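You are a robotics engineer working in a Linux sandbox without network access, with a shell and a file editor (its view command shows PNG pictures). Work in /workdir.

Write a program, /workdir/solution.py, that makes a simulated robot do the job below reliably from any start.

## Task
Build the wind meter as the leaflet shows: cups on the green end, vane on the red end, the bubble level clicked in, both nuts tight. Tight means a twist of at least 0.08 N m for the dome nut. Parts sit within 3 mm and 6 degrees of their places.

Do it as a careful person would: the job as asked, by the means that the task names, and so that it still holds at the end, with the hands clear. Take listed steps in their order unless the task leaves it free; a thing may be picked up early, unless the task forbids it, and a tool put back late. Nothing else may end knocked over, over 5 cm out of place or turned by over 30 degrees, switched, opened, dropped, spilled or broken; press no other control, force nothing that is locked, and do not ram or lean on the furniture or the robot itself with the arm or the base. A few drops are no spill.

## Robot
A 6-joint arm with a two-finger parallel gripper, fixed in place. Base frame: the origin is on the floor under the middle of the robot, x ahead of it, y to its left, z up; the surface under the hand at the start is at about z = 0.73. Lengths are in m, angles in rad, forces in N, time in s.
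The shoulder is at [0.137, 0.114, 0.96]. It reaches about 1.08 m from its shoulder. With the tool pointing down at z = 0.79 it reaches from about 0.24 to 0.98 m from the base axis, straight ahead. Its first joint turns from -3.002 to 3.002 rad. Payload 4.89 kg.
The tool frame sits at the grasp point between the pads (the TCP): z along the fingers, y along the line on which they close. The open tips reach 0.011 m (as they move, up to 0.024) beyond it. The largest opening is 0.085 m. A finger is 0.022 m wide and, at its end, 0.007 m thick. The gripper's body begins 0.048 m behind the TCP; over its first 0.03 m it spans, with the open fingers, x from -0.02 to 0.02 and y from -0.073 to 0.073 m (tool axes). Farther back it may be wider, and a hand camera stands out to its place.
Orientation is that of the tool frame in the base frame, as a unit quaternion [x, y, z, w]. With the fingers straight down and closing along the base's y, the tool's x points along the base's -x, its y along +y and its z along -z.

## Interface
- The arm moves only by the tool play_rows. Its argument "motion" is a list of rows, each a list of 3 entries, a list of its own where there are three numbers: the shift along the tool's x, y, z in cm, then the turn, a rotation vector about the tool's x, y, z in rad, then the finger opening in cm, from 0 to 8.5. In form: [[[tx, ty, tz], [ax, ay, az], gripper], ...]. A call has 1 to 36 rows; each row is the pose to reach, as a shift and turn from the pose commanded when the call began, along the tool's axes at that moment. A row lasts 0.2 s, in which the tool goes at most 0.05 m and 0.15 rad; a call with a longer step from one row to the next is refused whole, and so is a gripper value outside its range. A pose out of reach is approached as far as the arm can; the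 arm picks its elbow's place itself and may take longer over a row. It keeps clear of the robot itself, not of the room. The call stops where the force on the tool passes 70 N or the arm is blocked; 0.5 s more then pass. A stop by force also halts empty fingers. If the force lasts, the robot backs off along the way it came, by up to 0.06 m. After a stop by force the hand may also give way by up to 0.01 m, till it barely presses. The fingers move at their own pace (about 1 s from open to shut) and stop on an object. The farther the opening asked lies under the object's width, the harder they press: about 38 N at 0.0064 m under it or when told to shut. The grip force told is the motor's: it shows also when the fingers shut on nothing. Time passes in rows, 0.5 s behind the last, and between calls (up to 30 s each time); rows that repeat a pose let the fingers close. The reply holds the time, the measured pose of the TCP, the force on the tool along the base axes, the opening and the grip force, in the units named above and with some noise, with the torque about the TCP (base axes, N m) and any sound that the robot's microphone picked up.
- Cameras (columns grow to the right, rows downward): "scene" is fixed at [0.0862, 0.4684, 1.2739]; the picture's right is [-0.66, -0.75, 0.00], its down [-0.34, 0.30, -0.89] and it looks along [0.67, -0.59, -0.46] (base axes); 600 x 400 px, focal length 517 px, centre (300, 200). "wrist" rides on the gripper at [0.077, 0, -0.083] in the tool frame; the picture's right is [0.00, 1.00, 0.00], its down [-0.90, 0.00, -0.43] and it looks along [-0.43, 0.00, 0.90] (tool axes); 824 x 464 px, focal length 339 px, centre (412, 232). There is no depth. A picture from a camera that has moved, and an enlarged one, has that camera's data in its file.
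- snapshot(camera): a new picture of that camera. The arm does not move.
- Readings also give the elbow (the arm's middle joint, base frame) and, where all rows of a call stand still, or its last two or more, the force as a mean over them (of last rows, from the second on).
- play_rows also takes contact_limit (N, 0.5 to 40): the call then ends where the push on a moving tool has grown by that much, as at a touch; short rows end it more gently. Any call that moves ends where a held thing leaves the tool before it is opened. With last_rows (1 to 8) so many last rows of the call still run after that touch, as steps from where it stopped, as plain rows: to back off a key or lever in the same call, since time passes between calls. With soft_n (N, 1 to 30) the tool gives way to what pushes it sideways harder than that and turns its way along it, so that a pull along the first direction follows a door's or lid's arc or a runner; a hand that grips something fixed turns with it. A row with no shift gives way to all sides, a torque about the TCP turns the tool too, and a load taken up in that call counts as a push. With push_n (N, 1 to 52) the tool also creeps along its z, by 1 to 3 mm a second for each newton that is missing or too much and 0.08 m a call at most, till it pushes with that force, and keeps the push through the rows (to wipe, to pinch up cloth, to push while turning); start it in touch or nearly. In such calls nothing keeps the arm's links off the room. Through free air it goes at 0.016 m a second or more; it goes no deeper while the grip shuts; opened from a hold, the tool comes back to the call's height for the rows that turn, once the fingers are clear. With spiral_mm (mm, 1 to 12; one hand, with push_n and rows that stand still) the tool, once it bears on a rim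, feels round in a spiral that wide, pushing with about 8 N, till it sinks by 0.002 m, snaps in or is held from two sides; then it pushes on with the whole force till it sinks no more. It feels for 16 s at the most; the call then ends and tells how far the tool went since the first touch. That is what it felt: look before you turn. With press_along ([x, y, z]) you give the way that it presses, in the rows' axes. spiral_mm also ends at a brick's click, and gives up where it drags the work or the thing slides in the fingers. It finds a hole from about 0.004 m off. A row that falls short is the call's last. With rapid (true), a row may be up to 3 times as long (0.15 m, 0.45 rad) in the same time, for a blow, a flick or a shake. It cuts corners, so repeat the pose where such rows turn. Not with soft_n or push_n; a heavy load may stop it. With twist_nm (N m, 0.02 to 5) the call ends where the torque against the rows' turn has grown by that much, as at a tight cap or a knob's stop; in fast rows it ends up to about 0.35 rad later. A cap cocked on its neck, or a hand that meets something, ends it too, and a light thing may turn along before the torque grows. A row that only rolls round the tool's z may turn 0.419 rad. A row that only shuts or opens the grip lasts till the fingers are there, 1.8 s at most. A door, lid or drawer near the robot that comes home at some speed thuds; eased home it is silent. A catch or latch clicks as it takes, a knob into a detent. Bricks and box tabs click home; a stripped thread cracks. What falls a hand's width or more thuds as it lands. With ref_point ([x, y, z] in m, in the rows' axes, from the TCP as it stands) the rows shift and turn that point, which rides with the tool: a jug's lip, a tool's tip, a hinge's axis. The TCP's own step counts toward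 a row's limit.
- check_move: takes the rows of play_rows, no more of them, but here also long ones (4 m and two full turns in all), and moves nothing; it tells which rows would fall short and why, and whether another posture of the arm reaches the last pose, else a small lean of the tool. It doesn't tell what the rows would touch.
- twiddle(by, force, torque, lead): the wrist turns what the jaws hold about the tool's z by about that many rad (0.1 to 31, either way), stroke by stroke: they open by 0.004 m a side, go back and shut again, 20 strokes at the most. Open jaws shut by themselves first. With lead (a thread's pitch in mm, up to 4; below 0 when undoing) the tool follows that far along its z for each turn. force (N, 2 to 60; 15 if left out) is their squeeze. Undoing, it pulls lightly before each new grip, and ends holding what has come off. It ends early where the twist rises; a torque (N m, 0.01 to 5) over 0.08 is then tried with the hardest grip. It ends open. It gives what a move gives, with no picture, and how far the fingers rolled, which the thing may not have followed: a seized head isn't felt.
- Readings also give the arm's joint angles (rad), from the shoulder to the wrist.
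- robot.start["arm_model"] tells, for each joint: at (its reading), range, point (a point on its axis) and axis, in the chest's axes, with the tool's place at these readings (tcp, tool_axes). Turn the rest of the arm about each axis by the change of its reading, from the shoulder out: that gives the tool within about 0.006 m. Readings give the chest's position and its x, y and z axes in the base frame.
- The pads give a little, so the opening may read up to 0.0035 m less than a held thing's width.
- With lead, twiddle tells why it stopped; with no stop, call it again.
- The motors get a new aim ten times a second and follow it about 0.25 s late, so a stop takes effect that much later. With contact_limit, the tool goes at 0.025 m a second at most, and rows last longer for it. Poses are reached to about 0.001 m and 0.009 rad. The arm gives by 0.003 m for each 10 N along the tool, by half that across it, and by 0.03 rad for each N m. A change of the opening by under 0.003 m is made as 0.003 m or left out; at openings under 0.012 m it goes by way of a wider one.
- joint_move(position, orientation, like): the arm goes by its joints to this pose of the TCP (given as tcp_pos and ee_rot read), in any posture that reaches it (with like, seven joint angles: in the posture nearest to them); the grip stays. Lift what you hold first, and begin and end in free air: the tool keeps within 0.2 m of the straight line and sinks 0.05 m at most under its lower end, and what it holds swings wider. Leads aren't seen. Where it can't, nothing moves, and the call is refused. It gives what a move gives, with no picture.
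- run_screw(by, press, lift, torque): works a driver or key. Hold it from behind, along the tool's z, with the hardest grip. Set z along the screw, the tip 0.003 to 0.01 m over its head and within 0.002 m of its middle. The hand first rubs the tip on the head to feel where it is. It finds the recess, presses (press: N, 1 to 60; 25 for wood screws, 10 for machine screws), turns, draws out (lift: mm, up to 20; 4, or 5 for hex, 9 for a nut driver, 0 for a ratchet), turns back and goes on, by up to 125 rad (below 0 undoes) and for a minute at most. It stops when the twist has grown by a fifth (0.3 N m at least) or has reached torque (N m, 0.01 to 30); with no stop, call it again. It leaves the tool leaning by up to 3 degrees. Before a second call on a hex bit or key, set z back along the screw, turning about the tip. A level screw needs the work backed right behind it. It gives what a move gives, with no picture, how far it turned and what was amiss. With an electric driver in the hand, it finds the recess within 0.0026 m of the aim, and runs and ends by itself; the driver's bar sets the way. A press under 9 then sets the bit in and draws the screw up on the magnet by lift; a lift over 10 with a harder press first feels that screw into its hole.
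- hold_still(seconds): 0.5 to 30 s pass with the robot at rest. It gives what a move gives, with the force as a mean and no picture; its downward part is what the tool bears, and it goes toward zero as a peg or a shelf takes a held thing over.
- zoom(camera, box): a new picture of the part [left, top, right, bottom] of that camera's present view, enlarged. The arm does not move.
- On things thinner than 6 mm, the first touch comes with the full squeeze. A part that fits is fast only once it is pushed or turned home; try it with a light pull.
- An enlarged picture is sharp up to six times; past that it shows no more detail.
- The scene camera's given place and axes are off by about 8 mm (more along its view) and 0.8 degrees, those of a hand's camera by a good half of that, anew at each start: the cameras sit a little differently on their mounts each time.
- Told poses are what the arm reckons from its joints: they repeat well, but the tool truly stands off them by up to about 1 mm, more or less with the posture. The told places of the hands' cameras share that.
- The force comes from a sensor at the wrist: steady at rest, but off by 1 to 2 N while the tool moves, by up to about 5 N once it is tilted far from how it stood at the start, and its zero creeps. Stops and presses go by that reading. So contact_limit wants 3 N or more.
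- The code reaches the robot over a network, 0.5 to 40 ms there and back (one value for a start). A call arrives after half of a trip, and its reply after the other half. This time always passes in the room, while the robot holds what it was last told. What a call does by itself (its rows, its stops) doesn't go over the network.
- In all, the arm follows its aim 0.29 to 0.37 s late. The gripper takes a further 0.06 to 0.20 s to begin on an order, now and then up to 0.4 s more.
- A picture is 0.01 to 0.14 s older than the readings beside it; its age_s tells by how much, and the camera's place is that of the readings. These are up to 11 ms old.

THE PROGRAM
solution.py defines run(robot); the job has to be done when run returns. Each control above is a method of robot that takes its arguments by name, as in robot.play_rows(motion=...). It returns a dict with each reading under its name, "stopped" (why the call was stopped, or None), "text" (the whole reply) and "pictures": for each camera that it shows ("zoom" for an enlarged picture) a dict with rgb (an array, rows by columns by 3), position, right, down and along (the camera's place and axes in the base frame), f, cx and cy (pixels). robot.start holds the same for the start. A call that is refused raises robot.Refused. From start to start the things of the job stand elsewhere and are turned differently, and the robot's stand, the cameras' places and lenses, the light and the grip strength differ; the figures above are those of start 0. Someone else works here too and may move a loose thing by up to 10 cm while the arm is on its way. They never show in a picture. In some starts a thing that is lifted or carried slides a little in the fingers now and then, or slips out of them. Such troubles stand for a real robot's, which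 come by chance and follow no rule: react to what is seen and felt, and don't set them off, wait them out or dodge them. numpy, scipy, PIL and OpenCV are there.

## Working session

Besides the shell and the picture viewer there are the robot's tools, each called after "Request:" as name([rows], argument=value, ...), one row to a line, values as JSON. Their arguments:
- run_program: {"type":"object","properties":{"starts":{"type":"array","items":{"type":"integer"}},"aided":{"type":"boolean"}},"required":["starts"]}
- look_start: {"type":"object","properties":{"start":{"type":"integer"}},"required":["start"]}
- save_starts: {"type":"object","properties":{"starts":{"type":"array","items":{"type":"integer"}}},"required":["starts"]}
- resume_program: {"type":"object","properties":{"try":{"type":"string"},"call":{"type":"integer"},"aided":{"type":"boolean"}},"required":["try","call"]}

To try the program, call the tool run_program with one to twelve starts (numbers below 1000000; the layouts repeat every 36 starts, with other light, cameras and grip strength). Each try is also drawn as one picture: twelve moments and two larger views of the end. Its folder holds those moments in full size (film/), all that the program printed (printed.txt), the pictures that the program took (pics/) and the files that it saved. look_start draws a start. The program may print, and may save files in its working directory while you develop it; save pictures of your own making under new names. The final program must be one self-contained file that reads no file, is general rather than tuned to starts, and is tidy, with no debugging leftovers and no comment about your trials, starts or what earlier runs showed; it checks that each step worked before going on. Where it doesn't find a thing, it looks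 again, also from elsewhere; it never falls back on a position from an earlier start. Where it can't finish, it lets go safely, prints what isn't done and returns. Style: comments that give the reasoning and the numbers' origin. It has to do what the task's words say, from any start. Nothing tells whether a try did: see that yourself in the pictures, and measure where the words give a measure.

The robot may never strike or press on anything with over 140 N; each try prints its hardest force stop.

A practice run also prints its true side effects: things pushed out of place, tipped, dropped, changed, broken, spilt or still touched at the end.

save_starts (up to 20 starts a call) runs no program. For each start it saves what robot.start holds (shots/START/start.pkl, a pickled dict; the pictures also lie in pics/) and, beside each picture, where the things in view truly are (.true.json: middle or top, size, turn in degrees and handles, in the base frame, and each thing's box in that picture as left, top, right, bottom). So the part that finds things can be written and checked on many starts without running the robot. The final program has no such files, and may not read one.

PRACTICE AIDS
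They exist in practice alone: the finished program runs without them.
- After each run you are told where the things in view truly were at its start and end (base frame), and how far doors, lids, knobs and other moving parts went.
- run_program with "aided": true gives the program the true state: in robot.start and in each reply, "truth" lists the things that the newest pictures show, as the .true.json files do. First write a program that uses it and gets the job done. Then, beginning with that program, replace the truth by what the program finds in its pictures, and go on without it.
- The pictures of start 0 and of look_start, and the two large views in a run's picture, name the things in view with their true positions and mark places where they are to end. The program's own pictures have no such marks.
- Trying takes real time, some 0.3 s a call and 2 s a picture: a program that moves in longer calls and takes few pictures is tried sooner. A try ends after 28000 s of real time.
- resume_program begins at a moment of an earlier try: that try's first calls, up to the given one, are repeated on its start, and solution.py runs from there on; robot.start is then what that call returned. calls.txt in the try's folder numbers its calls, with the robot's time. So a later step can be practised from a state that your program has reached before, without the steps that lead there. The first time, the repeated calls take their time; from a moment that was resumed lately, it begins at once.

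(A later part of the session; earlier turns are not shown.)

```bash
cd /workdir/dev; cat p5_find.py
```

```text
# ----------------------------------------------------------------------------------------
# Finding things: colours propose places, edges confirm them
# ----------------------------------------------------------------------------------------

# Pictures are scaled until the mat reads MAT_COLOUR, which takes out light and colour cast.
# A colour is then the logarithm of red/green, blue/green and green, each with its spread.
MAT_COLOUR = np.array([100, 145, 115])
COLOURS = {
    "white": ((-0.07, -0.11, 5.35), (0.12, 0.12, 0.28)),
    "cream": ((-0.05, -0.17, 5.3), (0.12, 0.09, 0.35)),
    "pale": ((-0.06, -0.13, 5.0), (0.14, 0.14, 0.7)),
    "neutral": ((-0.06, -0.1, 4.8), (0.16, 0.16, 2.0)),
    "grey": ((-0.10, -0.05, 5.03), (0.1, 0.1, 0.22)),
    "slate": ((-0.09, -0.04, 4.4), (0.12, 0.12, 0.4)),
    "black": ((-0.07, -0.05, 3.9), (0.25, 0.25, 0.55)),
    "green": ((-0.62, -0.47, 4.97), (0.45, 0.19, 0.5)),
    "red": ((0.65, -0.12, 4.5), (0.45, 0.2, 0.6)),
    "gold": ((0.12, -1.0, 4.6), (0.22, 0.4, 0.6)),
    "lime": ((-0.14, -0.75, 5.38), (0.15, 0.4, 0.3)),
}


def patch(x_from, x_to, y_half, y_middle=0):
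    x, y = np.meshgrid(np.arange(x_from, x_to + 0.1), np.arange(-y_half, y_half + 0.1) + y_middle)
    return np.c_[x.ravel(), y.ravel()]


def ring(inner, outer, x=0, y=0):
    points = patch(-outer, outer, outer)
    return points[(length(points) >= inner) & (length(points) <= outer)] + (x, y)


def border(x_from, x_to, y_half):
    """A band 3 to 9 mm outside a rectangle."""
    points = patch(x_from - 9, x_to + 9, y_half + 9)
    return points[(points[:, 0] < x_from - 3) | (points[:, 0] > x_to + 3) | (np.abs(points[:, 1]) > y_half + 3)]


def disc_marks(colour, height, radius, inner=4):
    return [(1, colour, height, ring(inner, radius - 1)), (-0.6, colour, height, ring(radius + 3, radius + 8))]


def rack_marks(depth, half):
    return [(0.5, "cream", 23, patch(-11, 11, half - 2)), (0.5, "cream", 5, patch(20, depth - 2, half - 2)),
            (-1, "cream", 5, border(-21, depth, half))]


def cup_marks(bowl, height):
    """A cup from above, with its bowl covering the given spots."""
    inside = np.r_[bowl, patch(-59, -18, 2)]
    around = patch(-70, 30, 32)
    gap = cKDTree(inside).query(around)[0]
    return [(0.5, "black", height, bowl), (0.5, "black", height, patch(-59, -22, 2)),
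            (-0.8, "black", height, around[(gap > 5) & (gap < 10)])]


# How each thing looks from above: (weight, colour, height over the mat, spots), in mm.
MARKS = {
    CROSS_ARM: [(0.5, "white", 50, patch(-92, 92, 11)), (-0.4, "white", 50, np.r_[patch(-92, 92, 3, 22), patch(-92, 92, 3, -22)]),
                (0.3, "slate", 13, ring(30, 47)), (0.1, "green", 50, ring(5, 17, -115)),
                (0.1, "red", 50, ring(5, 17, 115)), (0.1, "red", 50, patch(48, 75, 1))],
    CUP_RACK: rack_marks(70, 78),
    VANE_RACK: rack_marks(78, 55),
    LEAFLET: [(1, "white", -5, patch(1, 9, 205)), (-1, "white", -5, patch(-12, -4, 205)),
              (-0.3, "white", -5, np.r_[patch(0, 8, 8, 226), patch(0, 8, 8, -226)])],
    LEVEL: disc_marks("lime", 12, 10),
    SPEED_SENSOR: disc_marks("green", 8, 13),
    DIRECTION_SENSOR: disc_marks("red", 8, 13),
    TALL_HOUSING: [(1, "white", 50, ring(5, 13)), (-0.4, "white", 50, ring(22, 26)), (-0.3, "white", 47, ring(0, 2))],
    SHORT_HOUSING: [(1, "white", 28, ring(5, 13)), (-0.4, "white", 28, ring(22, 26)), (-0.3, "white", 25, ring(0, 2))],
    BEARING: [(0.5, "neutral", 17, ring(0, 9)), (0.5, "pale", 4, ring(8, 13)), (-0.8, "neutral", 4, ring(19, 24))],
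    CUP_HUB: disc_marks("black", 16, 21),
    VANE_HUB: disc_marks("grey", 16, 21),
    NUT: disc_marks("gold", 9, 12, inner=0),
    POINTER: [(0.5, "red", 28, patch(-3, 24, 2)), (0.5, "gold", 28, patch(28, 50, 4))],
    TAIL: [(0.5, "red", 28, patch(-3, 36, 2)), (0.5, "red", 34, patch(40, 96, 1)),
           (-0.5, "red", 28, np.r_[patch(-3, 30, 2, 11), patch(-3, 30, 2, -11), patch(-16, -10, 6)])],
}
DISC = ring(0, 18)
CUP_MARKS = [cup_marks(DISC, 13), cup_marks(DISC[DISC[:, 1] < 2], 22), cup_marks(DISC[DISC[:, 1] > -2], 16)]


def greenish(rgb):
    red, green, blue = np.moveaxis(cv2.GaussianBlur(rgb, (0, 0), 1) + 4.0, -1, 0)
    return (green > 1.08 * red) & (green > 1.04 * blue) & (green > 45)


def find_mat(views):
    """The mat's place, with x pointing away from the robot, or None."""
    points = []
    for view in views:
        mask = cv2.morphologyEx(greenish(view.rgb).astype(np.uint8), cv2.MORPH_OPEN, np.ones((5, 5)))
        _, labels, sizes, _ = cv2.connectedComponentsWithStats(mask)
        if len(sizes) > 1 and sizes[1:, 4].max() > 3000:
            largest = labels == 1 + sizes[1:, 4].argmax()
            points.append(view.on_plane(np.argwhere(largest)[::7, ::-1], MAT_TOP)[:, :2])
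    if not points:
        return None
    middle, sides, angle = cv2.minAreaRect(np.concatenate(points).astype(np.float32))
    forward = level_way(angle * DEG + (np.pi / 2 if sides[0] > sides[1] else 0))
    return shift([*middle, MAT_TOP]) @ turn(heading(forward * np.sign(forward[:2] @ middle)) * Z)


class Plan:
    """Views laid onto level planes round a place, as maps of where each colour lies."""

    CELL = 2 * MM

    def __init__(self, views, place, half, mat_colour, covering=()):
        self.views, self.place, self.maps = views, place, {}
        x, y = np.meshgrid(*(np.arange(-h, h, self.CELL) for h in half))
        self.cells = np.stack([x, y, 0 * x], -1)
        self.features, self.free = [], []
        for view in views:
            logs = np.log(view.rgb * (MAT_COLOUR / mat_colour) + 10).astype(np.float32)
            self.features.append(np.stack([logs[..., 0] - logs[..., 1], logs[..., 2] - logs[..., 1],
                                           np.maximum(logs[..., 1], COLOURS["black"][0][2])], -1))
            pixels = np.stack(np.meshgrid(*(np.linspace(5, n - 6, n // 8) for n in view.size)), -1)
            free = cv2.erode(view.shows(view.on_plane(pixels, MAT_TOP)).astype(np.float32), np.ones((3, 3)))
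            covered = np.zeros(view.size[::-1], np.uint8)
            for thing in covering:
                for pixel in np.clip(view.project(thing.points), -99, 9999).astype(int):
                    cv2.circle(covered, pixel, 3, 1, -1)
            self.free.append(cv2.resize(free, view.size) * (1 - covered))

    def map(self, colour, height):
        if (colour, height) not in self.maps:
            points = apply(self.place, self.cells + height * MM * Z)
            middle, width = np.array(COLOURS[colour], np.float32)
            total, weights = 0.0, 1e-3
            for view, features, free in zip(self.views, self.features, self.free):
                pixels = view.project(points).astype(np.float32)
                likeness = 1 / (1 + length((features - middle) / width) ** 4)
                # Views from straight above count most: they hide least and smear least.
                weight = cv2.remap(free, pixels, None, cv2.INTER_LINEAR) * unit(view.eye - points)[..., 2] ** 6
                total += weight * cv2.remap(cv2.blur(likeness, (3, 3)), pixels, None, cv2.INTER_LINEAR)
                weights += weight
            self.maps[colour, height] = (total / weights).astype(np.float32)
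        return self.maps[colour, height]

    def search(self, marks, count, yaws=(0.0,), apart=20 * MM):
        """The places where the marks fit best, each with a score of up to about 1."""
        heat = np.zeros((len(yaws),) + self.cells.shape[:2], np.float32)
        for layer, yaw in zip(heat, yaws):
            for weight, colour, height, spots in marks:
                cells = np.round(spots @ turn(yaw * Z)[:2, :2].T * MM / self.CELL).astype(int)
                half = np.abs(cells).max(0)
                kernel = np.zeros(2 * half[::-1] + 1, np.float32)
                np.add.at(kernel, tuple((cells + half).T[::-1]), weight / len(cells))
                layer += cv2.filter2D(self.map(colour, height), -1, kernel, borderType=cv2.BORDER_CONSTANT)
        best, found = heat.max(0), []
        for _ in range(count):
            cell = np.unravel_index(best.argmax(), best.shape)
            yaw = yaws[heat[:, cell[0], cell[1]].argmax()]
            found.append((best[cell], self.place @ shift(self.cells[cell]) @ turn(yaw * Z)))
            best[length(self.cells - self.cells[cell]) < apart] = -1
        return found


def locate(views, shape, place, reach, turns=0.0, rise=0.1):
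    """Find an upright thing within reach and turns of a place, and within rise mm of its height."""
    grain = max(min(reach / 5, (shape.high - shape.low)[:2].max() / 16), 0.5 * MM)
    places = spread(place, (shift, X, reach, grain), (shift, Y, reach, grain),
                    (turn, Z, turns, min(2 * grain / shape.size, 6 * DEG)))
    place = places[rate_places(views, shape, places, grain).argmax()]
    return fit(views, shape, place, slack([3, 3, rise], [0.01, 0.01, 3 if turns else 0.01]), max(1.2 * MM, grain))


class Thing:
    def __init__(self, shape, place, score=1.0):
        self.shape, self.place = shape, place
        self.score = score      # how sure it is that the thing is there

    @property
    def points(self):
        return apply(self.place, self.shape.skin)

    @property
    def middle(self):
        return apply(self.place, self.shape.middle)

    def overlaps(self, other):
        """Whether a good part of it lies over or under another thing that is not its rack."""
        if self.shape in (CUP, TAIL, POINTER) and other.shape in (CUP_RACK, VANE_RACK):
            return False
        points = other.points
        gaps = cKDTree(points[points[:, 2] < MAT_TOP + 0.1, :2]).query(self.points[:, :2])[0]
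        return np.mean(gaps < 3 * MM) > 0.6


def lying(shape, roll):
    """A part with a peg as it lies on both its ends, with the middle of its bulk over the origin."""
    place, bulk = turn(roll * X), BOWL if shape is CUP else shape.middle[0] * X
    for _ in range(3):
        heights = apply(place, shape.skin)[:, 2]
        peg_end, far_end = heights[shape.skin[:, 0] < 5 * MM].min(), heights[shape.skin[:, 0] > 30 * MM].min()
        place = turn((far_end - peg_end) / BOWL[0] * Y) @ place
    return shift([*-apply(place, bulk)[:2], -apply(place, shape.skin)[:, 2].min()]) @ place


ALL_ROUND = np.arange(0, 360, 5) * DEG
STEM_HEIGHT = 26.5 * MM     # of a part that stands in its rack
ORIGIN_HEIGHT = {BEARING: 11 * MM, TAIL: STEM_HEIGHT, POINTER: STEM_HEIGHT, LEAFLET: TABLE_TOP - MAT_TOP}
CUP_ATTITUDES = [lying(CUP, roll * DEG) for roll in range(0, 360, 20)] + [shift(STEM_HEIGHT * Z - BOWL)]


def locate_cup(views, spot, reach, turns, rise=0.0):
    """Find a cup whose bowl is near a level spot and whose stem runs along the spot's x."""
    grain = reach / 4
    spots = spread(spot, (shift, X, reach, grain), (shift, Y, reach, grain), (shift, Z, rise, grain),
                   (turn, Z, turns, grain / BOWL[0]))
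    best = []
    for attitude in CUP_ATTITUDES:
        rates = rate_places(views, CUP, spots @ attitude, grain)
        best.append((rates.max(), spots[rates.argmax()] @ attitude))
    best.sort(key=lambda entry: -entry[0])
    return max((fit(views, CUP, place, slack(3, [12, 6, 6]), 2 * grain) for _, place in best[:3]), key=lambda f: f[1])


def proposals(plan, shape, count, known):
    """Things of one shape that the plan may show where nothing known stands, each with a score."""
    is_round = shape.size < 0.08 and shape is not POINTER
    if shape is CUP:
        found = sorted((f for marks in CUP_MARKS for f in plan.search(marks, count + 3, ALL_ROUND)), key=lambda f: -f[0])
        found = [f for k, f in enumerate(found) if all(length(f[1][:3, 3] - g[1][:3, 3]) > 15 * MM for g in found[:k])]
    elif shape is LEAFLET:
        found = plan.search(MARKS[shape], 1, np.arange(-8, 8.1) * DEG)
    else:
        found = plan.search(MARKS[shape], count + (10 if is_round else 2), (0.0,) if is_round else ALL_ROUND)
    turns = {CUP_HUB: 60 * DEG, VANE_HUB: np.pi}.get(shape, 0.0 if is_round else 4 * DEG)
    result = []
    for score, place in found:
        thing = Thing(shape, place @ (CUP_ATTITUDES[4] if shape is CUP else shift(ORIGIN_HEIGHT.get(shape, 0) * Z)))
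        if score < max(0.15, 0.4 * found[0][0]) or any(thing.overlaps(other) for other in known):
            continue
        # The two views that look most nearly down on it each have their own say.
        views = sorted((v for v in plan.views if v.shows(thing.middle)), key=lambda v: unit(thing.middle - v.eye)[2])[:2]
        if shape is LEAFLET:
            fits = [(thing.place, 1.0)]
        elif shape is CUP:
            fits = [locate_cup([view], place, 6 * MM, 8 * DEG) for view in views[:1]]
        else:
            fits = [locate([view], shape, thing.place, 6 * MM, turns) for view in views]
        if fits:
            result.append(Thing(shape, fits[0][0], min(1, score + 0.2) * np.mean([met for _, met in fits])))
    return result


def take_stock(plan, shapes, known):
    """Find the listed things, as far as the plan shows them. The surest claims to a place win."""
    claims = [claim for shape in dict.fromkeys(shapes) for claim in proposals(plan, shape, shapes.count(shape), known)]
    wanted, found = list(shapes), []
    for thing in sorted(claims, key=lambda claim: -claim.score):
        if thing.score > 0.28 and thing.shape in wanted and not any(thing.overlaps(o) or o.overlaps(thing) for o in found):
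            wanted.remove(thing.shape)
            found.append(thing)
    take_stock.claims = claims    #DEV
    return found


def calibrate(sightings, noise):
    """The camera's correction that makes the lines of sight to fixed points meet.

    sightings holds, for each point, pairs of a view and where that view alone sees the point.
    """
    def misses(values):
        correction = shift(values[:3]) @ turn(values[3:6])
        result = [values[:3] / (5 * MM, 5 * MM, 12 * MM), values[3:6] / 0.01]     # as far as a mount may be off
        for point, seen in zip(values[6:].reshape(-1, 3), sightings):
            result.append([(point[2] - seen[0][1][2]) / MM])
            result += [np.cross(unit(apply(inverse(view.camera), found)),
                                apply(inverse(view.told @ correction), point)) / noise for view, found in seen]
        return np.concatenate(result)

    guess = np.concatenate([np.zeros(6)] + [seen[0][1] for seen in sightings])
    values = least_squares(misses, guess, x_scale=MM).x
    values = least_squares(misses, values, x_scale=MM, loss="soft_l1", f_scale=2).x
    return shift(values[:3]) @ turn(values[3:6]), noise * np.sqrt(np.mean(misses(values)[6:] ** 2))
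```

```bash
cd /workdir/dev; cat p6_bench.py
```

```text
# ----------------------------------------------------------------------------------------
# The bench: what stands where, and moves and looks that keep clear of it
# ----------------------------------------------------------------------------------------

WIDE_BERTH = 12 * MM    # kept from all things on the way
LINK_RADIUS = 62 * MM   # of the wrist and the forearm
OPEN = 85 * MM


def is_sideways(hand):
    """A hand that points nearly level is reached with the wrist turned over."""
    return hand[2, 2] > -0.4


def hand_gap(hand, opening, points):
    """The least distance from the hand to the points, up to 30 mm."""
    low, high = hand_boxes(opening)
    points = apply(inverse(hand), points)
    points = points[((points > low.min(0) - 30 * MM) & (points < high.max(0) + 30 * MM)).all(1), None]
    return length(np.maximum(np.maximum(low - points, points - high), 0)).min(initial=30 * MM)


class Space:
    """The room that some things leave to the hand and to what it holds."""

    def __init__(self, arm, things, held=None):
        self.arm = arm
        self.points = np.concatenate([thing.points for thing in things] + [[(0, 0, -1.0)]])
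        self.tree = cKDTree(self.points)
        self.held = None if held is None else held.points[::3]

    def gap(self, hand, opening, flipped=False, floor=MAT_TOP):
        """The least distance to a thing or the floor, up to 30 mm; -1 for a pose out of reach."""
        joints = self.arm.solve(hand, flipped)
        if joints is None:
            return -1.0
        links = self.arm.forward(joints)[1]
        low, high = hand_boxes(opening)
        upward = hand[2, :3]
        gaps = [30 * MM, self.tree.query(links, distance_upper_bound=0.1)[0].min() - LINK_RADIUS,
                links[:, 2].min() - LINK_RADIUS - MAT_TOP,
                hand[2, 3] + np.minimum(low * upward, high * upward).sum(1).min() - floor]
        gaps.append(hand_gap(hand, opening, self.points))
        if self.held is not None:
            held = apply(hand, self.held)
            gaps += [self.tree.query(held, distance_upper_bound=30 * MM)[0].min(), held[:, 2].min() - floor]
        return min(gaps)

    def hides(self, hand, eye, point):
        """Whether something stands in the line of sight, short of the point's last 25 mm."""
        line = along_lines([eye], [point + 25 * MM * unit(eye - point)], 4 * MM)[0]
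        trees = [self.tree] + ([] if self.held is None else [cKDTree(apply(hand, self.held))])
        return any(tree.query(line, distance_upper_bound=0.01)[0].min() < 8 * MM for tree in trees)


class Bench:
    def __init__(self, robot):
        self.arm = Arm(robot)
        self.eye = Eye(self.arm)
        self.things = []
        self.held = None    # a thing whose place is in the tool frame
        self.mat = find_mat([View(robot.start["pictures"]["scene"])])
        self.mat_colour = None

    def all(self, shape):
        return [thing for thing in self.things if thing.shape is shape]

    def space(self, *spared, loaded=True):
        return Space(self.arm, [t for t in self.things if t not in spared], self.held if loaded else None)

    # Moving

    def lifted(self, place, height, flipped):
        """The pose at a height over a place, drawn in toward the robot as far as the reach asks."""
        inward = unit((self.arm.base - place[:3, 3]) * (1, 1, 0))
        for drawn in np.arange(0, 0.3, 0.01):
            above = shift(max(height - place[2, 3], 0) * Z + drawn * inward) @ place
            if self.arm.solve(above, flipped) is not None:
                return above
        return place

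    def route(self, goal, opening):
        """The lowest way to a pose that keeps its berth. The joints turn evenly between its corners."""
        arm, space = self.arm, self.space()
        start, flipped = arm.aim, arm.flipped
        ends = [(place, max(space.gap(place, opening, flipped), 0)) for place in (start, goal)]
        for berth, back, height in itertools.product((WIDE_BERTH, 4 * MM), (0, 0.06), (0, 0.84, 0.88, 0.92, 0.96, 1.0, 1.06)):
            first, last = (place @ shift(-back * Z) for place in (start, goal))
            corners = [first, self.lifted(first, height, flipped), self.lifted(last, height, flipped), last, goal]
            joints = [arm.joints] + [arm.solve(place, flipped) for place in corners]
            if any(angles is None for angles in joints):
                continue
            path = []
            for first, last in zip(joints, joints[1:]):
                # No part of the hand moves by more than 20 mm from one trial to the next.
                count = int(np.abs(last - first) @ (0.9, 0.9, 0.5, 0.3, 0.25, 0.1) / (20 * MM) + 0.8)
                path += [arm.forward(first + (last - first) * (k + 1) / count)[0] for k in range(count)]
            # Close to its ends the way may be as tight as they are.
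            if all(space.gap(place, opening, flipped) >= min(
                    [berth] + [gap - 1.5 * MM + 0.1 * length(place[:3, 3] - end[:3, 3]) for end, gap in ends])
                   for place in path[:-1]):
                return thinned(start, path[:-1] + [goal])
        raise Trouble("there is no free way for the arm")

    def go(self, goal, opening=None, flipped=False):
        arm = self.arm
        if flipped != arm.flipped:
            self.flip(goal, flipped)
        opening = arm.opening if opening is None else opening
        path = self.route(goal, arm.width if self.held else opening)
        stopped = arm.move(*path, opening=opening, rest=2)
        if stopped:
            raise Trouble(f"the arm was stopped on its way: {stopped}")
        arm.settle(goal, 2 * MM)

    def flip(self, goal, flipped):
        """Turn the wrist over, high above the near side of the mat.

        Only the last joint but one moves, by 50 degrees, through the stretch where it is straight.
        """
        arm = self.arm
        spot = arm.base + 0.62 * level_way(heading(goal[:3, 3] - arm.base)) + 0.06 * Z
        joints = arm.solve(shift(spot) @ pointing_down(arm.bearing(spot)))
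        joints[3:] = joints[3] - 45 * DEG, (25 if flipped else -25) * DEG, np.clip(arm.joints[5], -2, 2)
        self.go(arm.forward(joints)[0], flipped=arm.flipped)
        joints[4] *= -1
        stopped = arm.swing(arm.forward(joints)[0], joints)
        if stopped or arm.flipped != flipped:
            raise Trouble(f"the wrist did not turn over: {stopped}")

    # Looking

    def viewpoint(self, spared, points, stands, unlike=(), flipped=False):
        """The first of the stands that is free and sees the points, from a side not yet seen."""
        space, sight, middle = self.space(), self.space(*spared), points.mean(0)
        for hand in stands:
            eye = apply(hand, self.eye.mount[:3, 3])
            if (all(unit(eye - middle) @ unit(view.eye - middle) < np.cos(22 * DEG) for view in unlike)
                    and self.eye.takes_in(hand, points) and space.gap(hand, self.arm.width, flipped) >= WIDE_BERTH
                    and not sight.hides(hand, eye, middle)):
                return hand
        return None

    def stands(self, point, near, slant, distance, across):
        """Poses for a look at a point; first those near a pose, at the slant and square to across."""
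        if is_sideways(near):
            axis = unit(np.cross(Z, near[:3, 2]))
            hands = [turn(yaw * Z) @ turn(dip * axis) @ near
                     for yaw in np.arange(-60, 61, 20) * DEG for dip in np.arange(15, 61, 15) * DEG]
        else:
            hands = [pointing_down(heading(np.cross(near[:3, 1], Z)) + yaw, lean)
                     for yaw in np.arange(-180, 180, 30) * DEG for lean in np.arange(-45, 46, 15) * DEG]
        found = []
        for hand in hands:
            turned = length(turn_vector(inverse(near) @ hand))
            for off_axis, back in itertools.product((0, 11 * DEG, 20 * DEG), (0, 0.03, 0.07, 0.13, 0.2)):
                stand = self.eye.stand(point, distance + back, hand, off_axis)
                sight = unit(apply(stand, self.eye.mount[:3, 3]) - point)
                found.append((length(stand[:3, 3] - near[:3, 3]) + 0.12 * turned + back
                              + 0.4 * abs(np.arccos(sight[2]) - slant) + abs(sight @ across), stand))
        return [hand for _, hand in sorted(found, key=lambda entry: entry[0])]

    def look_at(self, things, points, near, slant=0.0, unlike=(), across=np.zeros(3), distance=0.15):
        """An enlarged picture of points on the given things, with the wrist in the posture of near."""
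        middle, flipped = (points.min(0) + points.max(0)) / 2, is_sideways(near)
        hand = self.viewpoint(things, points, self.stands(middle, near, slant, distance, across), unlike, flipped)
        if hand is None:
            raise Trouble(f"there is no place to look at the {things[0].shape.name} from")
        self.go(hand, flipped=flipped)
        return self.look(points)

    def free_spots(self, part):
        """Spots on the mat with room for a part and the fingers, the roomiest of the near ones first."""
        spots = apply(self.mat, np.insert(patch(-6, 2, 14), 2, 0, 1) * 25 * MM)
        room = cKDTree(self.space(part).points[:, :2]).query(spots[:, :2])[0] - part.shape.size / 2
        merit = np.minimum(room, 0.04) - 0.05 * length(spots - self.arm.base)
        return [spots[k] for k in np.argsort(-merit)[:5] if room[k] > 5 * MM]

    def look(self, points):
        view = self.eye.look(points, 10 * MM)
        view.covers = self.all(CUP_RACK) + self.all(VANE_RACK)
        return view

    def overview(self, slant=0.0):
        """Six pictures that cover the mat and its verge, each from about 0.38 m."""
        views, size = [], self.eye.size
        yaw = heading(self.mat[:3, 0])
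        for forward, sideways in ((-0.1, -0.28), (-0.1, 0), (-0.1, 0.28), (0.11, 0.28), (0.11, 0), (0.11, -0.28)):
            point = apply(self.mat, (forward, sideways, 0))
            stands = (self.eye.stand(point, 0.38, pointing_down(yaw, lean), 12 * DEG)
                      for lean in slant + np.arange(0, 45, 4) * DEG)
            hand = next((hand for hand in stands if self.arm.solve(hand) is not None), None)
            if hand is not None:
                self.go(hand, None if self.held else OPEN)
                # The box leaves out the bottom third, which the fingers fill.
                views.append(self.eye.zoom(np.r_[size * (1 / 6, 0), size * (5 / 6, 2 / 3)]))
        return views

    def plan_of(self, views, covering=()):
        return Plan(views, self.mat, MAT_HALF + 0.11, self.mat_colour, covering)

    def first_survey(self):
        """Find the mat and the cross arm, and square the camera up roughly on the latter."""
        if self.mat is None:
            self.mat = shift(self.arm.place[:3, 3] * (1.4, 1.4, 0) + MAT_TOP * Z) @ turn(heading(self.arm.place[:3, 3]) * Z)
        for _ in range(3):
            views, guess = self.overview(), self.mat
            self.mat = find_mat(views)
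            if self.mat is None:
                raise Trouble("the mat is not in sight")
            if length(self.mat[:3, 3] - guess[:3, 3]) < 0.05 and length(turn_vector(inverse(guess) @ self.mat)) < 0.15:
                break
        self.mat_colour = np.median(np.concatenate([view.rgb[greenish(view.rgb)] for view in views]), 0)
        rough = self.plan_of(views).search(MARKS[CROSS_ARM], 1, ALL_ROUND)[0][1]
        sightings = [[], [], []]
        for view in views:
            if view.shows(apply(rough, CROSS_ARM.skin)).mean() > 0.35:
                place = locate([view], CROSS_ARM, rough, 20 * MM, 4 * DEG)[0]
                place, met = locate([view], CROSS_ARM, place, 4 * MM, 2 * DEG)
                for seen, end in zip(sightings, (GREEN, SAME, RED)):
                    point = apply(place @ end, BEAM_TOP * Z)
                    if met > 0.35 and view.shows(point):
                        seen.append((view, point))
        if any(sightings):
            self.correct(calibrate([seen for seen in sightings if seen], 0.5 * MM)[0], views)
        return views

    def correct(self, correction, views):
        self.eye.correction = correction
        for view in views:
            view.camera = view.told @ correction

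    def calibrate_on(self, bearing, views):
        """Find the camera's true place from looks at a bearing, whose seal shows sharply from all sides."""
        point, seen, hands = apply(bearing.place, 6 * MM * Z), [], []
        yaw = self.arm.bearing(point)
        for turned, lean, off_axis, aside, distance in (
                (0, 0, 10, 0, 0.24), (0, 25, 0, 0, 0.14), (0, -25, 25, 0, 0.14), (-80, 0, 10, 28, 0.15),
                (-150, -10, 22, 0, 0.14), (-80, 20, 5, -25, 0.16), (80, 20, 5, 25, 0.16), (80, 0, 10, -28, 0.15)):
            stands = (self.eye.stand(point, distance + back, pointing_down(yaw + (turned + veer) * DEG, lean * DEG),
                                     off_axis * DEG, aside * DEG)
                      for back in (0, 0.03, 0.07, 0.12) for veer in (0, 25, -25))
            hand = self.viewpoint([bearing], point[None], stands)
            if hand is None:
                continue
            self.go(hand)
            view = self.eye.look(point, 25 * MM)
            hands.append((view.hand, self.arm.offset))
            place = locate([view], BEARING, bearing.place, 14 * MM)[0]
            place = locate([view], BEARING, place, 2.5 * MM)[0]
            place, met = fit([view], BEARING, place, slack(8, 0.01))
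            if met > 0.45:
                # Only the line of sight counts, so the point is put back on the known height.
                seen.append((view, view.on_plane(view.project(apply(place, 6 * MM * Z)), point[2])))
        if len(seen) < 5:
            return False
        correction, residue = calibrate([seen], 0.15 * MM)
        print("   calibration", show(correction), round(residue * 1e3, 2))    #DEV
        if residue > 0.5 * MM:
            return False
        self.correct(correction, views)
        self.eye.centre_on_tool(hands)
        return True


def thinned(start, path):
    """Leave out as many of the poses as the length of a row allows."""
    kept = [start]
    for place, following in zip(path, path[1:]):
        step = inverse(kept[-1]) @ following
        bent = unit(place[:3, 3] - kept[-1][:3, 3]) @ unit(following[:3, 3] - place[:3, 3]) < 0.9
        if bent or length(step[:3, 3]) > ROW_SHIFT or length(turn_vector(step)) > ROW_TURN:
            kept.append(place)
    return kept[1:] + path[-1:]
```

```bash
cd /workdir/dev; cat p7_hand.py
```

```text
# ----------------------------------------------------------------------------------------
# Handling: taking parts, checking them in the hand, pushing them home, putting them down
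# ----------------------------------------------------------------------------------------

FIXTURES = [CROSS_ARM, CUP_RACK, VANE_RACK, LEAFLET]
PARTS = [LEVEL, SPEED_SENSOR, DIRECTION_SENSOR, TALL_HOUSING, SHORT_HOUSING, BEARING, BEARING,
         CUP_HUB, VANE_HUB, CUP, CUP, CUP, TAIL, POINTER, NUT, NUT]
HUBS = (CUP_HUB, VANE_HUB)
PEGGED = (CUP, TAIL, POINTER)

# How a round part is held, in mm: its width there, and how far the tips stay over its underside.
HOLDS = {LEVEL: (20, 5.5), SPEED_SENSOR: (27, 1.8), DIRECTION_SENSOR: (27, 1.8), TALL_HOUSING: (27, 25),
         SHORT_HOUSING: (38, 3), BEARING: (18.8, 0), CUP_HUB: (42, 3), VANE_HUB: (42, 3), NUT: (24, 2.5)}
PLAY = 10 * MM      # the fingers open this much wider than a part
SQUEEZE = 7 * MM    # and shut this much narrower, which gives their full force
YAWS = np.arange(-180, 180, 15) * DEG
LEANS = np.array([0, 10, -10, 20, -20, 30, -30, 40, -40]) * DEG
# Where to try next when a part catches. Bores and sockets take a miss of about 0.7 mm.
ASIDE = [radius * MM * level_way((first + angle) * DEG)
         for radius, first in ((0.8, 0), (1.4, 45), (2.0, 0)) for angle in (0, 180, 90, 270)]
SPINE = np.r_[np.arange(40)[:, None] * X, np.arange(1, 10)[:, None] * -Z] * MM    # the middle of stem and peg


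class Grip:
    """The hand's pose in a part's frame, the part's width there, and how unwelcome the grip is.

    Pads that come at a stem askew roll it square as they shut.
    """

    def __init__(self, hand, width, cost, askew=0.0):
        self.hand, self.width, self.cost, self.askew = hand, width, cost, askew

    def on(self, part):
        return part.place @ turn(self.askew * X) @ self.hand


def pads_on(height, yaw, lean, width, low_corner=12 * MM):
    """The hand with the lowest point of its tips at a height. Leaning, it holds near that corner."""
    along = low_corner * np.sin(np.clip(lean, -30 * DEG, 30 * DEG))
    height += (PAD_HALF - abs(along)) * abs(np.sin(lean))
    return shift(height * Z) @ pointing_down(yaw, lean) @ shift([-along, 0, -tip_reach(width)])


def round_grips(shape, leans=LEANS):
    width, tips = np.array(HOLDS[shape]) * MM
    return [Grip(pads_on(tips, yaw, lean, width), width, 6 * abs(lean)) for lean in leans for yaw in YAWS]


# A hub held by its 15 mm boss, with the tips just over its face, cannot slip under a push.
BOSS_GRIPS = [Grip(pads_on(HUB_FACE + 0.6 * MM, yaw, 0, 15 * MM), 15 * MM, 0) for yaw in YAWS]


def stem_grips(shape):
    """Grips with the pads flat on the stem. At yaw 0 the camera is on the peg's side and sees it.

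    A part that stands in its rack or hub is held just outside the peg's head, with the tips
    level with the stem's underside. One that lies is held from the side, outside the hub's rim.
    """
    width, middle = 2 * STEM_HALF, (13 if shape is POINTER else 16) * MM
    grips = [Grip(shift(middle * X) @ pads_on(-2.3 * MM, yaw, 0, width), width, yaw) for yaw in (0, np.pi)]
    grips += [Grip(shift((middle + 6 * MM) * X) @ pads_on(-2.8 * MM, yaw, lean, width, 0), width, 4 + yaw + 6 * abs(lean))
              for lean in 1.2 * LEANS[1:5] for yaw in (0, np.pi) if shape is not POINTER]
    return grips + [Grip(shift((middle + 6 * MM) * X) @ turn(side * X) @ pads_on(-depth, yaw, lean, width, 0), width,
                         2 + yaw + 3 * abs(lean) + (5 * MM - depth) / MM)
                    for side in (-90 * DEG, 90 * DEG) for lean in 1.2 * LEANS[:7]
                    for depth in (5 * MM, 3 * MM) for yaw in (0, np.pi)]


def rough_grips(shape):
    """All grips on stem or peg that touch nothing else of the part. They serve to move it, not to fit it."""
    width, grips = 2 * STEM_HALF, []
    for middle, side, lean, depth, yaw in itertools.product((11, 16, 21, 26), YAWS[::6], 1.4 * LEANS, (6, 3), (0, np.pi)):
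        hand = shift(middle * MM * X) @ turn(side * X) @ pads_on(-depth * MM, yaw, lean, width, 0)
        if hand_gap(hand, width + 2 * MM, shape.skin) > 0.5 * MM:
            grips += [Grip(hand, width, 4 * abs(roll) + 2 * abs(lean) + (6 - depth) / 2, roll) for roll in 1.75 * LEANS[:5]]
    # Closing along the stem, the pads meet the peg squarely however the part has rolled.
    for side, aside, depth, yaw in itertools.product(YAWS, (-7, 0, 7), (3, 1), (-90 * DEG, 90 * DEG)):
        hand = shift(SPINE[-1]) @ turn(side * X) @ shift(aside * MM * Y) @ pads_on(-depth * MM, yaw, 0, PEG_WIDTH)
        if hand_gap(hand, PEG_WIDTH + 3 * MM, shape.skin) > 1.2 * MM:
            grips.append(Grip(hand, PEG_WIDTH, 3 - depth / 2))
    return grips


def pinched(place):
    """The point of stem or peg that lies between the tips, given the part's place in the tool frame."""
    spine = apply(place, SPINE)
    return spine[length(spine - (tip_reach(PEG_WIDTH) - 4 * MM) * Z).argmin()]


def squared(place):
    """A part's place in the tool frame once the pads have shut on its stem or peg: flat between them, and centred."""
    face, pivot = place[:3, np.abs(place[1, :3]).argmax()], pinched(place)
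    normal = np.cross(face * np.sign(face[1]), Y)
    return shift(pivot * (1, 0, 1)) @ turn(unit(normal) * np.arcsin(length(normal))) @ shift(-pivot) @ place


def way_out(hand):
    """The most nearly upward way that runs along the pads."""
    return unit(Z - hand[2, 1] * hand[:3, 1])


class Hands(Bench):
    def __init__(self, robot):
        super().__init__(robot)
        self.down = Z   # which way was down, in the tool frame, when the held part was taken
        self.fit_to_use = False     # whether it may be fitted as it is held

    def holders(self, part):
        """The stand or rack that a part is in. The fingers come close to it, and go by feel there."""
        return [thing for thing in self.things if part.place[2, 2] > 0.9 and (
            thing.shape is BEARING_STAND and length((thing.middle - part.middle)[:2]) < 8 * MM
            or thing.shape in (CUP_RACK, VANE_RACK) and part.shape in PEGGED
            and (np.abs(apply(inverse(thing.place), part.place[:3, 3])[:2]) < (8 * MM, thing.shape.high[1])).all())]

    def merit(self, space, hand, width, travel, floor):
        """The room, in mm up to 5, for the open hand on its way in, less a little for an awkward wrist."""
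        flipped = is_sideways(hand)
        joints = self.arm.solve(hand, flipped)
        # The last 1.5 mm are gone by feel, so a touch there does no harm.
        room = -1 if joints is None else min(
            space.gap(shift(height * (Z if flipped else way_out(hand))) @ hand, width + PLAY, flipped, floor)
            for height in (1.5 * MM, travel / 2, travel + 15 * MM))
        if room < 0.5 * MM:
            return -np.inf
        return min(room / MM, 5) - 0.5 * abs(joints[5]) - 3 * flipped * abs(np.cos(joints[4]))

    def choose_grip(self, part, grips, seats, travel, spared=()):
        """The grip and the number of the seat that leave most room at both ends of the carry, or None.

        seats holds pairs of a place for the part and how unwelcome that is. The spared things
        do not count there.
        """
        here, there = self.space(part, *self.holders(part), loaded=False), self.space(part, *spared, loaded=False)
        floor = part.points[:, 2].min() if part.shape in PEGGED else 0
        known, best = {}, (-np.inf, None)

        def at_seat(hand, width):
            key = tuple(np.round(hand[:3].ravel(), 4) + 0.0)
            if key not in known:
                known[key] = self.merit(there, hand, width, travel, MAT_TOP - 2 * MM)
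            return known[key]

        for grip in sorted(grips, key=lambda g: g.cost):
            if 10 - grip.cost < best[0] + 0.5:
                break
            hand = grip.on(part)
            if hand[2, 2] > -0.6:
                continue
            total = self.merit(here, hand, grip.width, 30 * MM, floor) - grip.cost
            if total == -np.inf or total + 5 < best[0] or hand_gap(hand, grip.width + 7 * MM, part.points) < 0.5 * MM:
                continue
            for number, (seat, cost) in enumerate(seats):
                if total + 5 - cost > best[0] + 0.5:
                    merit = total + at_seat(seat @ grip.hand, grip.width) - cost
                    best = max(best, (merit, (grip, number)), key=lambda choice: choice[0])
        if best[1]: print("   grip", round(best[0], 1), show(best[1][0].hand), best[1][1])    #DEV
        return best[1]

    def choose_seat(self, seats, travel, costs=0):
        """The number of the seat that leaves most room to the hand, as it holds the part."""
        space = self.space(loaded=False)
        merits = [self.merit(space, self.hand_for(seat), self.arm.width, travel, MAT_TOP - 2 * MM) for seat in seats]
        if max(merits) == -np.inf:
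            raise Trouble(f"there is no room to put the {self.held.shape.name} in its place")
        return int(np.argmax(np.subtract(merits, costs)))

    def inspect(self, part, tilts=None):
        """Fix a part's place by two close looks from different sides."""
        shape, place, views = part.shape, part.place, []
        near = shift(part.middle + 70 * MM * Z) @ pointing_down(self.arm.bearing(part.middle))
        if shape in PEGGED:
            for slant in (0, 40 * DEG):
                points = np.r_[part.points + 8 * MM, part.points - 8 * MM]
                views.append(self.look_at([part], points, near, slant, views, 0.5 * slant * place[:3, 0], 0.16))
            # Only a socket holds such a part upright, and that holds it true.
            if tilts or self.holders(part):
                place = shift(place[:3, 3]) @ turn(heading(place[:3, 0]) * Z)
                place, met = search(views, shape, place, slack(4, tilts or [0.3, 1, 4]))
            else:
                place, met = max((search(views, shape, place @ turn(roll * X), slack(4, [12, 5, 4]))
                                  for roll in np.array([0, -25, 25]) * DEG), key=lambda found: found[1])
        else:
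            turns = 10 * DEG if shape in HUBS else 0.0
            for slant in (0, 30 * DEG):
                views.append(self.look_at([part], apply(place, shape.skin), near, slant, views))
                place, met = locate(views[-1:], shape, place, 5 * MM, turns)
                if met < 0.3:
                    break
            place, met = fit(views, shape, place, slack([3, 3, 2], [0.01, 0.01, 3 if turns else 0.01]))
        print("   seen", shape.name, round(met, 2), show(place), "moved", show(inverse(part.place) @ place)); tile("seen", views, shape, place)    #DEV
        if met < 0.4:
            raise Trouble(f"the {shape.name} is not where it was")
        part.place = place

    def take(self, part, grip):
        arm, hand, shape = self.arm, grip.on(part), part.shape
        above = shift(30 * MM * way_out(hand)) @ hand
        self.go(above, grip.width + PLAY)
        arm.move(blend(hand, above, 0.5), step=15 * MM)
        if arm.feel(hand[:3, 3] - arm.aim[:3, 3], step=2.5 * MM):
            if arm.place[2, 3] > hand[2, 3] + 2.5 * MM:
                arm.move(above)
                raise Trouble(f"the fingers met something at the {shape.name}")
            arm.move(raised(arm.place, 1 * MM))
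        arm.grip(grip.width - SQUEEZE)
        print("   took", round(arm.width * 1e3, 1), arm.force, show(inverse(hand) @ arm.place))    #DEV
        if not grip.width - 3.5 * MM < arm.width < grip.width + (1.2 if shape in PEGGED and not grip.askew else 2.5) * MM:
            arm.grip(grip.width + PLAY)
            arm.move(above)
            raise Trouble(f"the fingers missed the {shape.name}")
        view = self.look_in_hand(shape, part.place)
        if shape in PEGGED:
            part.place = squared(inverse(view.hand) @ part.place)
        else:
            # The part still stands on its ground, so its height is sure and one look tells the rest.
            place, met = locate([view], shape, part.place, 2.5 * MM, 2 * DEG * (shape in HUBS))
            print("   gripped", round(met, 2), show(inverse(part.place) @ place)); tile("gripped", [view], shape, place)    #DEV
            part.place = inverse(view.hand) @ place
        self.things.remove(part)
        self.fit_to_use = True
        self.held, self.down, arm.loaded = part, -arm.place[2, :3], True
        dump_held(self, view, "standing")    #DEV
        arm.move(above, step=10 * MM)

    def look_in_hand(self, shape, place):
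        """A picture of a part between the fingers, or of its peg alone where that faces the camera."""
        peg_shows = shape in PEGGED and place[:3, 0] @ self.arm.place[:3, 0] < 0
        return self.look(apply(place, shape.skin[shape.skin[:, 0] < 5 * MM] if peg_shows else shape.skin))

    def check_held(self):
        """See whether the part has moved between the fingers.

        One picture tells little along its line of sight. So the part is taken to have slid
        downward and turned between the pads, and that only where it fits clearly better.
        """
        arm, part = self.arm, self.held
        if not arm.holding:
            raise Trouble(f"the {part.shape.name} is not in the hand")
        view = self.look_in_hand(part.shape, arm.place @ part.place)
        dump_held(self, view, "carried")    #DEV
        pivot = pinched(part.place) if part.shape in PEGGED else part.middle
        frame = shift(pivot) @ turn(np.cross(Z, self.down))
        shape, frame = assembled("held", [(part.shape, inverse(frame) @ part.place)]), view.hand @ frame
        stayed, met = fit([view], shape, frame, slack([0.03, 0.3, 0.3], [0.02, 0.2, 0.02]))
        places = spread(stayed, (shift, Z, 6 * MM, 0.4 * MM), (turn, Y, 16 * DEG, 2 * DEG))
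        moved = places[rate_places([view], shape, places, 0.4 * MM).argmax()]
        moved, better = fit([view], shape, moved, slack([0.05, 0.1, 1], [0.02, 1.5, 0.02]), 0.8 * MM)
        print("   in hand", round(met, 2), show(inverse(frame) @ stayed), round(better, 2), show(inverse(frame) @ moved), round(arm.width * 1e3, 1))    #DEV
        tile("held %.2f" % met, [view], shape, stayed)    #DEV
        if better > met + 0.2: print("   SLID"); tile("slid %.2f" % better, [view], shape, moved)    #DEV
        part.place = inverse(view.hand) @ (moved if better > met + 0.2 else stayed) @ inverse(frame) @ view.hand @ part.place

    def hand_for(self, place):
        return place @ inverse(self.held.place)

    def let_go(self, height):
        """Open the fingers and draw them away from the part, to a height over it. Gives the part."""
        arm, part = self.arm, self.held
        part.place = arm.place @ part.place
        self.things.append(part)
        self.held, arm.loaded = None, False
        arm.grip(max(arm.opening, min(arm.width + PLAY, OPEN)))
        if is_sideways(arm.aim):
            arm.move(arm.aim @ shift(-25 * MM * Z), step=10 * MM)
        self.rise(height)
        return part

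    def rise(self, height):
        """Go up. The robot halts once on the way if it takes the parting for a lost hold."""
        goal = raised(self.arm.aim, height)
        if self.arm.move(goal, step=20 * MM):
            self.arm.move(goal, step=20 * MM)

    def spare_places(self, part):
        """Ways for a part to rest at a free spot of the mat, each with how unwelcome it is."""
        rolls = {CUP: (90, 65, 115, 140, 40, -90), TAIL: (90, -90), POINTER: (90, -90, 135, -135)}.get(part.shape)
        attitudes = [lying(part.shape, roll * DEG) for roll in rolls] if rolls else [SAME]
        return [(shift(spot) @ turn(yaw * Z) @ attitude, 2 * rank)
                for rank, attitude in enumerate(attitudes) for spot in self.free_spots(part) for yaw in YAWS[::3]]

    def set_down(self, place):
        self.go(self.hand_for(raised(place, 25 * MM)))
        self.check_held()
        self.arm.move(self.hand_for(raised(place, 12 * MM)))
        self.arm.feel(-20 * MM * Z, step=1.5 * MM)
        self.let_go(45 * MM)

    def lay_nearer(self, part):
        """Take a part in whatever way there is, and lay it where any grip is open."""
        places = self.spare_places(part)
        grips = rough_grips(part.shape) if part.shape in PEGGED else round_grips(part.shape)
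        choice = self.choose_grip(part, [grip for grip in grips if not (grip.askew and self.holders(part))], places, 10 * MM)
        if choice is not None:
            print("   lay nearer", part.shape.name, show(part.place), show(places[choice[1]][0]), show(choice[0].on(part)))    #DEV
            self.take(part, choice[0])
            self.fit_to_use = False
            self.set_down(places[choice[1]][0])
        return choice is not None

    def drag_clear(self, part):
        """Where the fingers find no room round a part, put their tips on it and draw it into the open."""
        arm, space = self.arm, self.space(part)
        spot = apply(part.place, BOWL if part.shape is CUP else part.shape.middle)
        spot[2] = part.points[length((part.points - spot)[:, :2]) < 20 * MM, 2].max()
        options = []
        for way, yaw, lean in itertools.product(map(level_way, YAWS[::2]), YAWS[::2], LEANS[:7]):
            hands = [shift(spot + step * way) @ pads_on(0, yaw, lean, 0, 0) for step in (0, 20 * MM, 40 * MM)]
            if arm.solve(raised(hands[0], 30 * MM)) is not None and min(space.gap(hand, 0) for hand in hands) > 2 * MM:
                room = sum(space.tree.query(part.points[::4] + step * way + 3 * MM * Z)[0].clip(0, 20 * MM).mean()
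                           for step in (10 * MM, 25 * MM, 40 * MM))
                options.append((room - 0.01 * abs(lean) + 0.002 * way @ unit(arm.base - spot), hands))
        if not options:
            raise Trouble(f"there is no room to take the {part.shape.name}")
        first, _, last = max(options, key=lambda option: option[0])[1]
        print("   drag", show(first), show(last))    #DEV
        self.go(raised(first, 30 * MM), 0)
        arm.move(raised(first, 6 * MM))
        arm.feel((part.points[:, 2].min() + 2 * MM - spot[2] - 6 * MM) * Z, step=1.5 * MM)
        print("   drag touch", show(inverse(first) @ arm.place), arm.force)    #DEV
        arm.move(raised(arm.aim, -1.5 * MM))
        arm.feel(last[:3, 3] - first[:3, 3], 12, 4 * MM)
        self.rise(40 * MM)

    def lower(self, seat, stages, near, threaded=0.0, along=0.0):
        """Lower the held part by feel until it rests near its seat.

        stages holds heights over the seat, each with the length of the rows that lead to it.
        Where the part catches it is lifted and tried just beside. Under the height threaded
        the shaft is in its bore and would only be dragged along; there it is rubbed instead.
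        """
        arm, hand = self.arm, self.hand_for(seat)
        for aside in ASIDE:
            for level, step in stages:
                way = hand[2, 3] + level - arm.aim[2, 3]
                if way < -step and arm.feel(way * Z, step=step):
                    break
            height = arm.place[2, 3] - hand[2, 3]
            print("   lowered", show(inverse(seat) @ arm.place @ self.held.place), arm.force)    #DEV
            if height < -2.5 * MM or not arm.holding:
                break
            if height < near:
                return
            if height > threaded:
                arm.move(shift(aside) @ raised(hand, height + 2 * MM), rest=1)
            elif not self.rub(along):
                break
        self.rise(max(stages[0][0] - height, 0) + 20 * MM)
        raise Trouble(f"the {self.held.shape.name} does not go into its place")

    def rub(self, along, press=2 * MM):
        """Press on with about 4 N and rub through the middle, in ever new directions. True once the hand gives."""
        arm = self.arm
        start, height = arm.aim, arm.place[2, 3]
        pressed = raised(start, -press)
        for way in (level_way(along + angle * DEG) for angle in (0, 90, 45, 135, 0, 90)):
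            arm.move(pressed, shift(1.5 * MM * way) @ pressed, shift(-1.5 * MM * way) @ pressed, pressed, step=1 * MM, rest=1)
            print("      rub %.1f" % ((arm.place[2, 3] - height) / MM), arm.force)    #DEV
            if (height - arm.place[2, 3]) / press > 0.65:
                return True
        arm.move(start)
        return False
```

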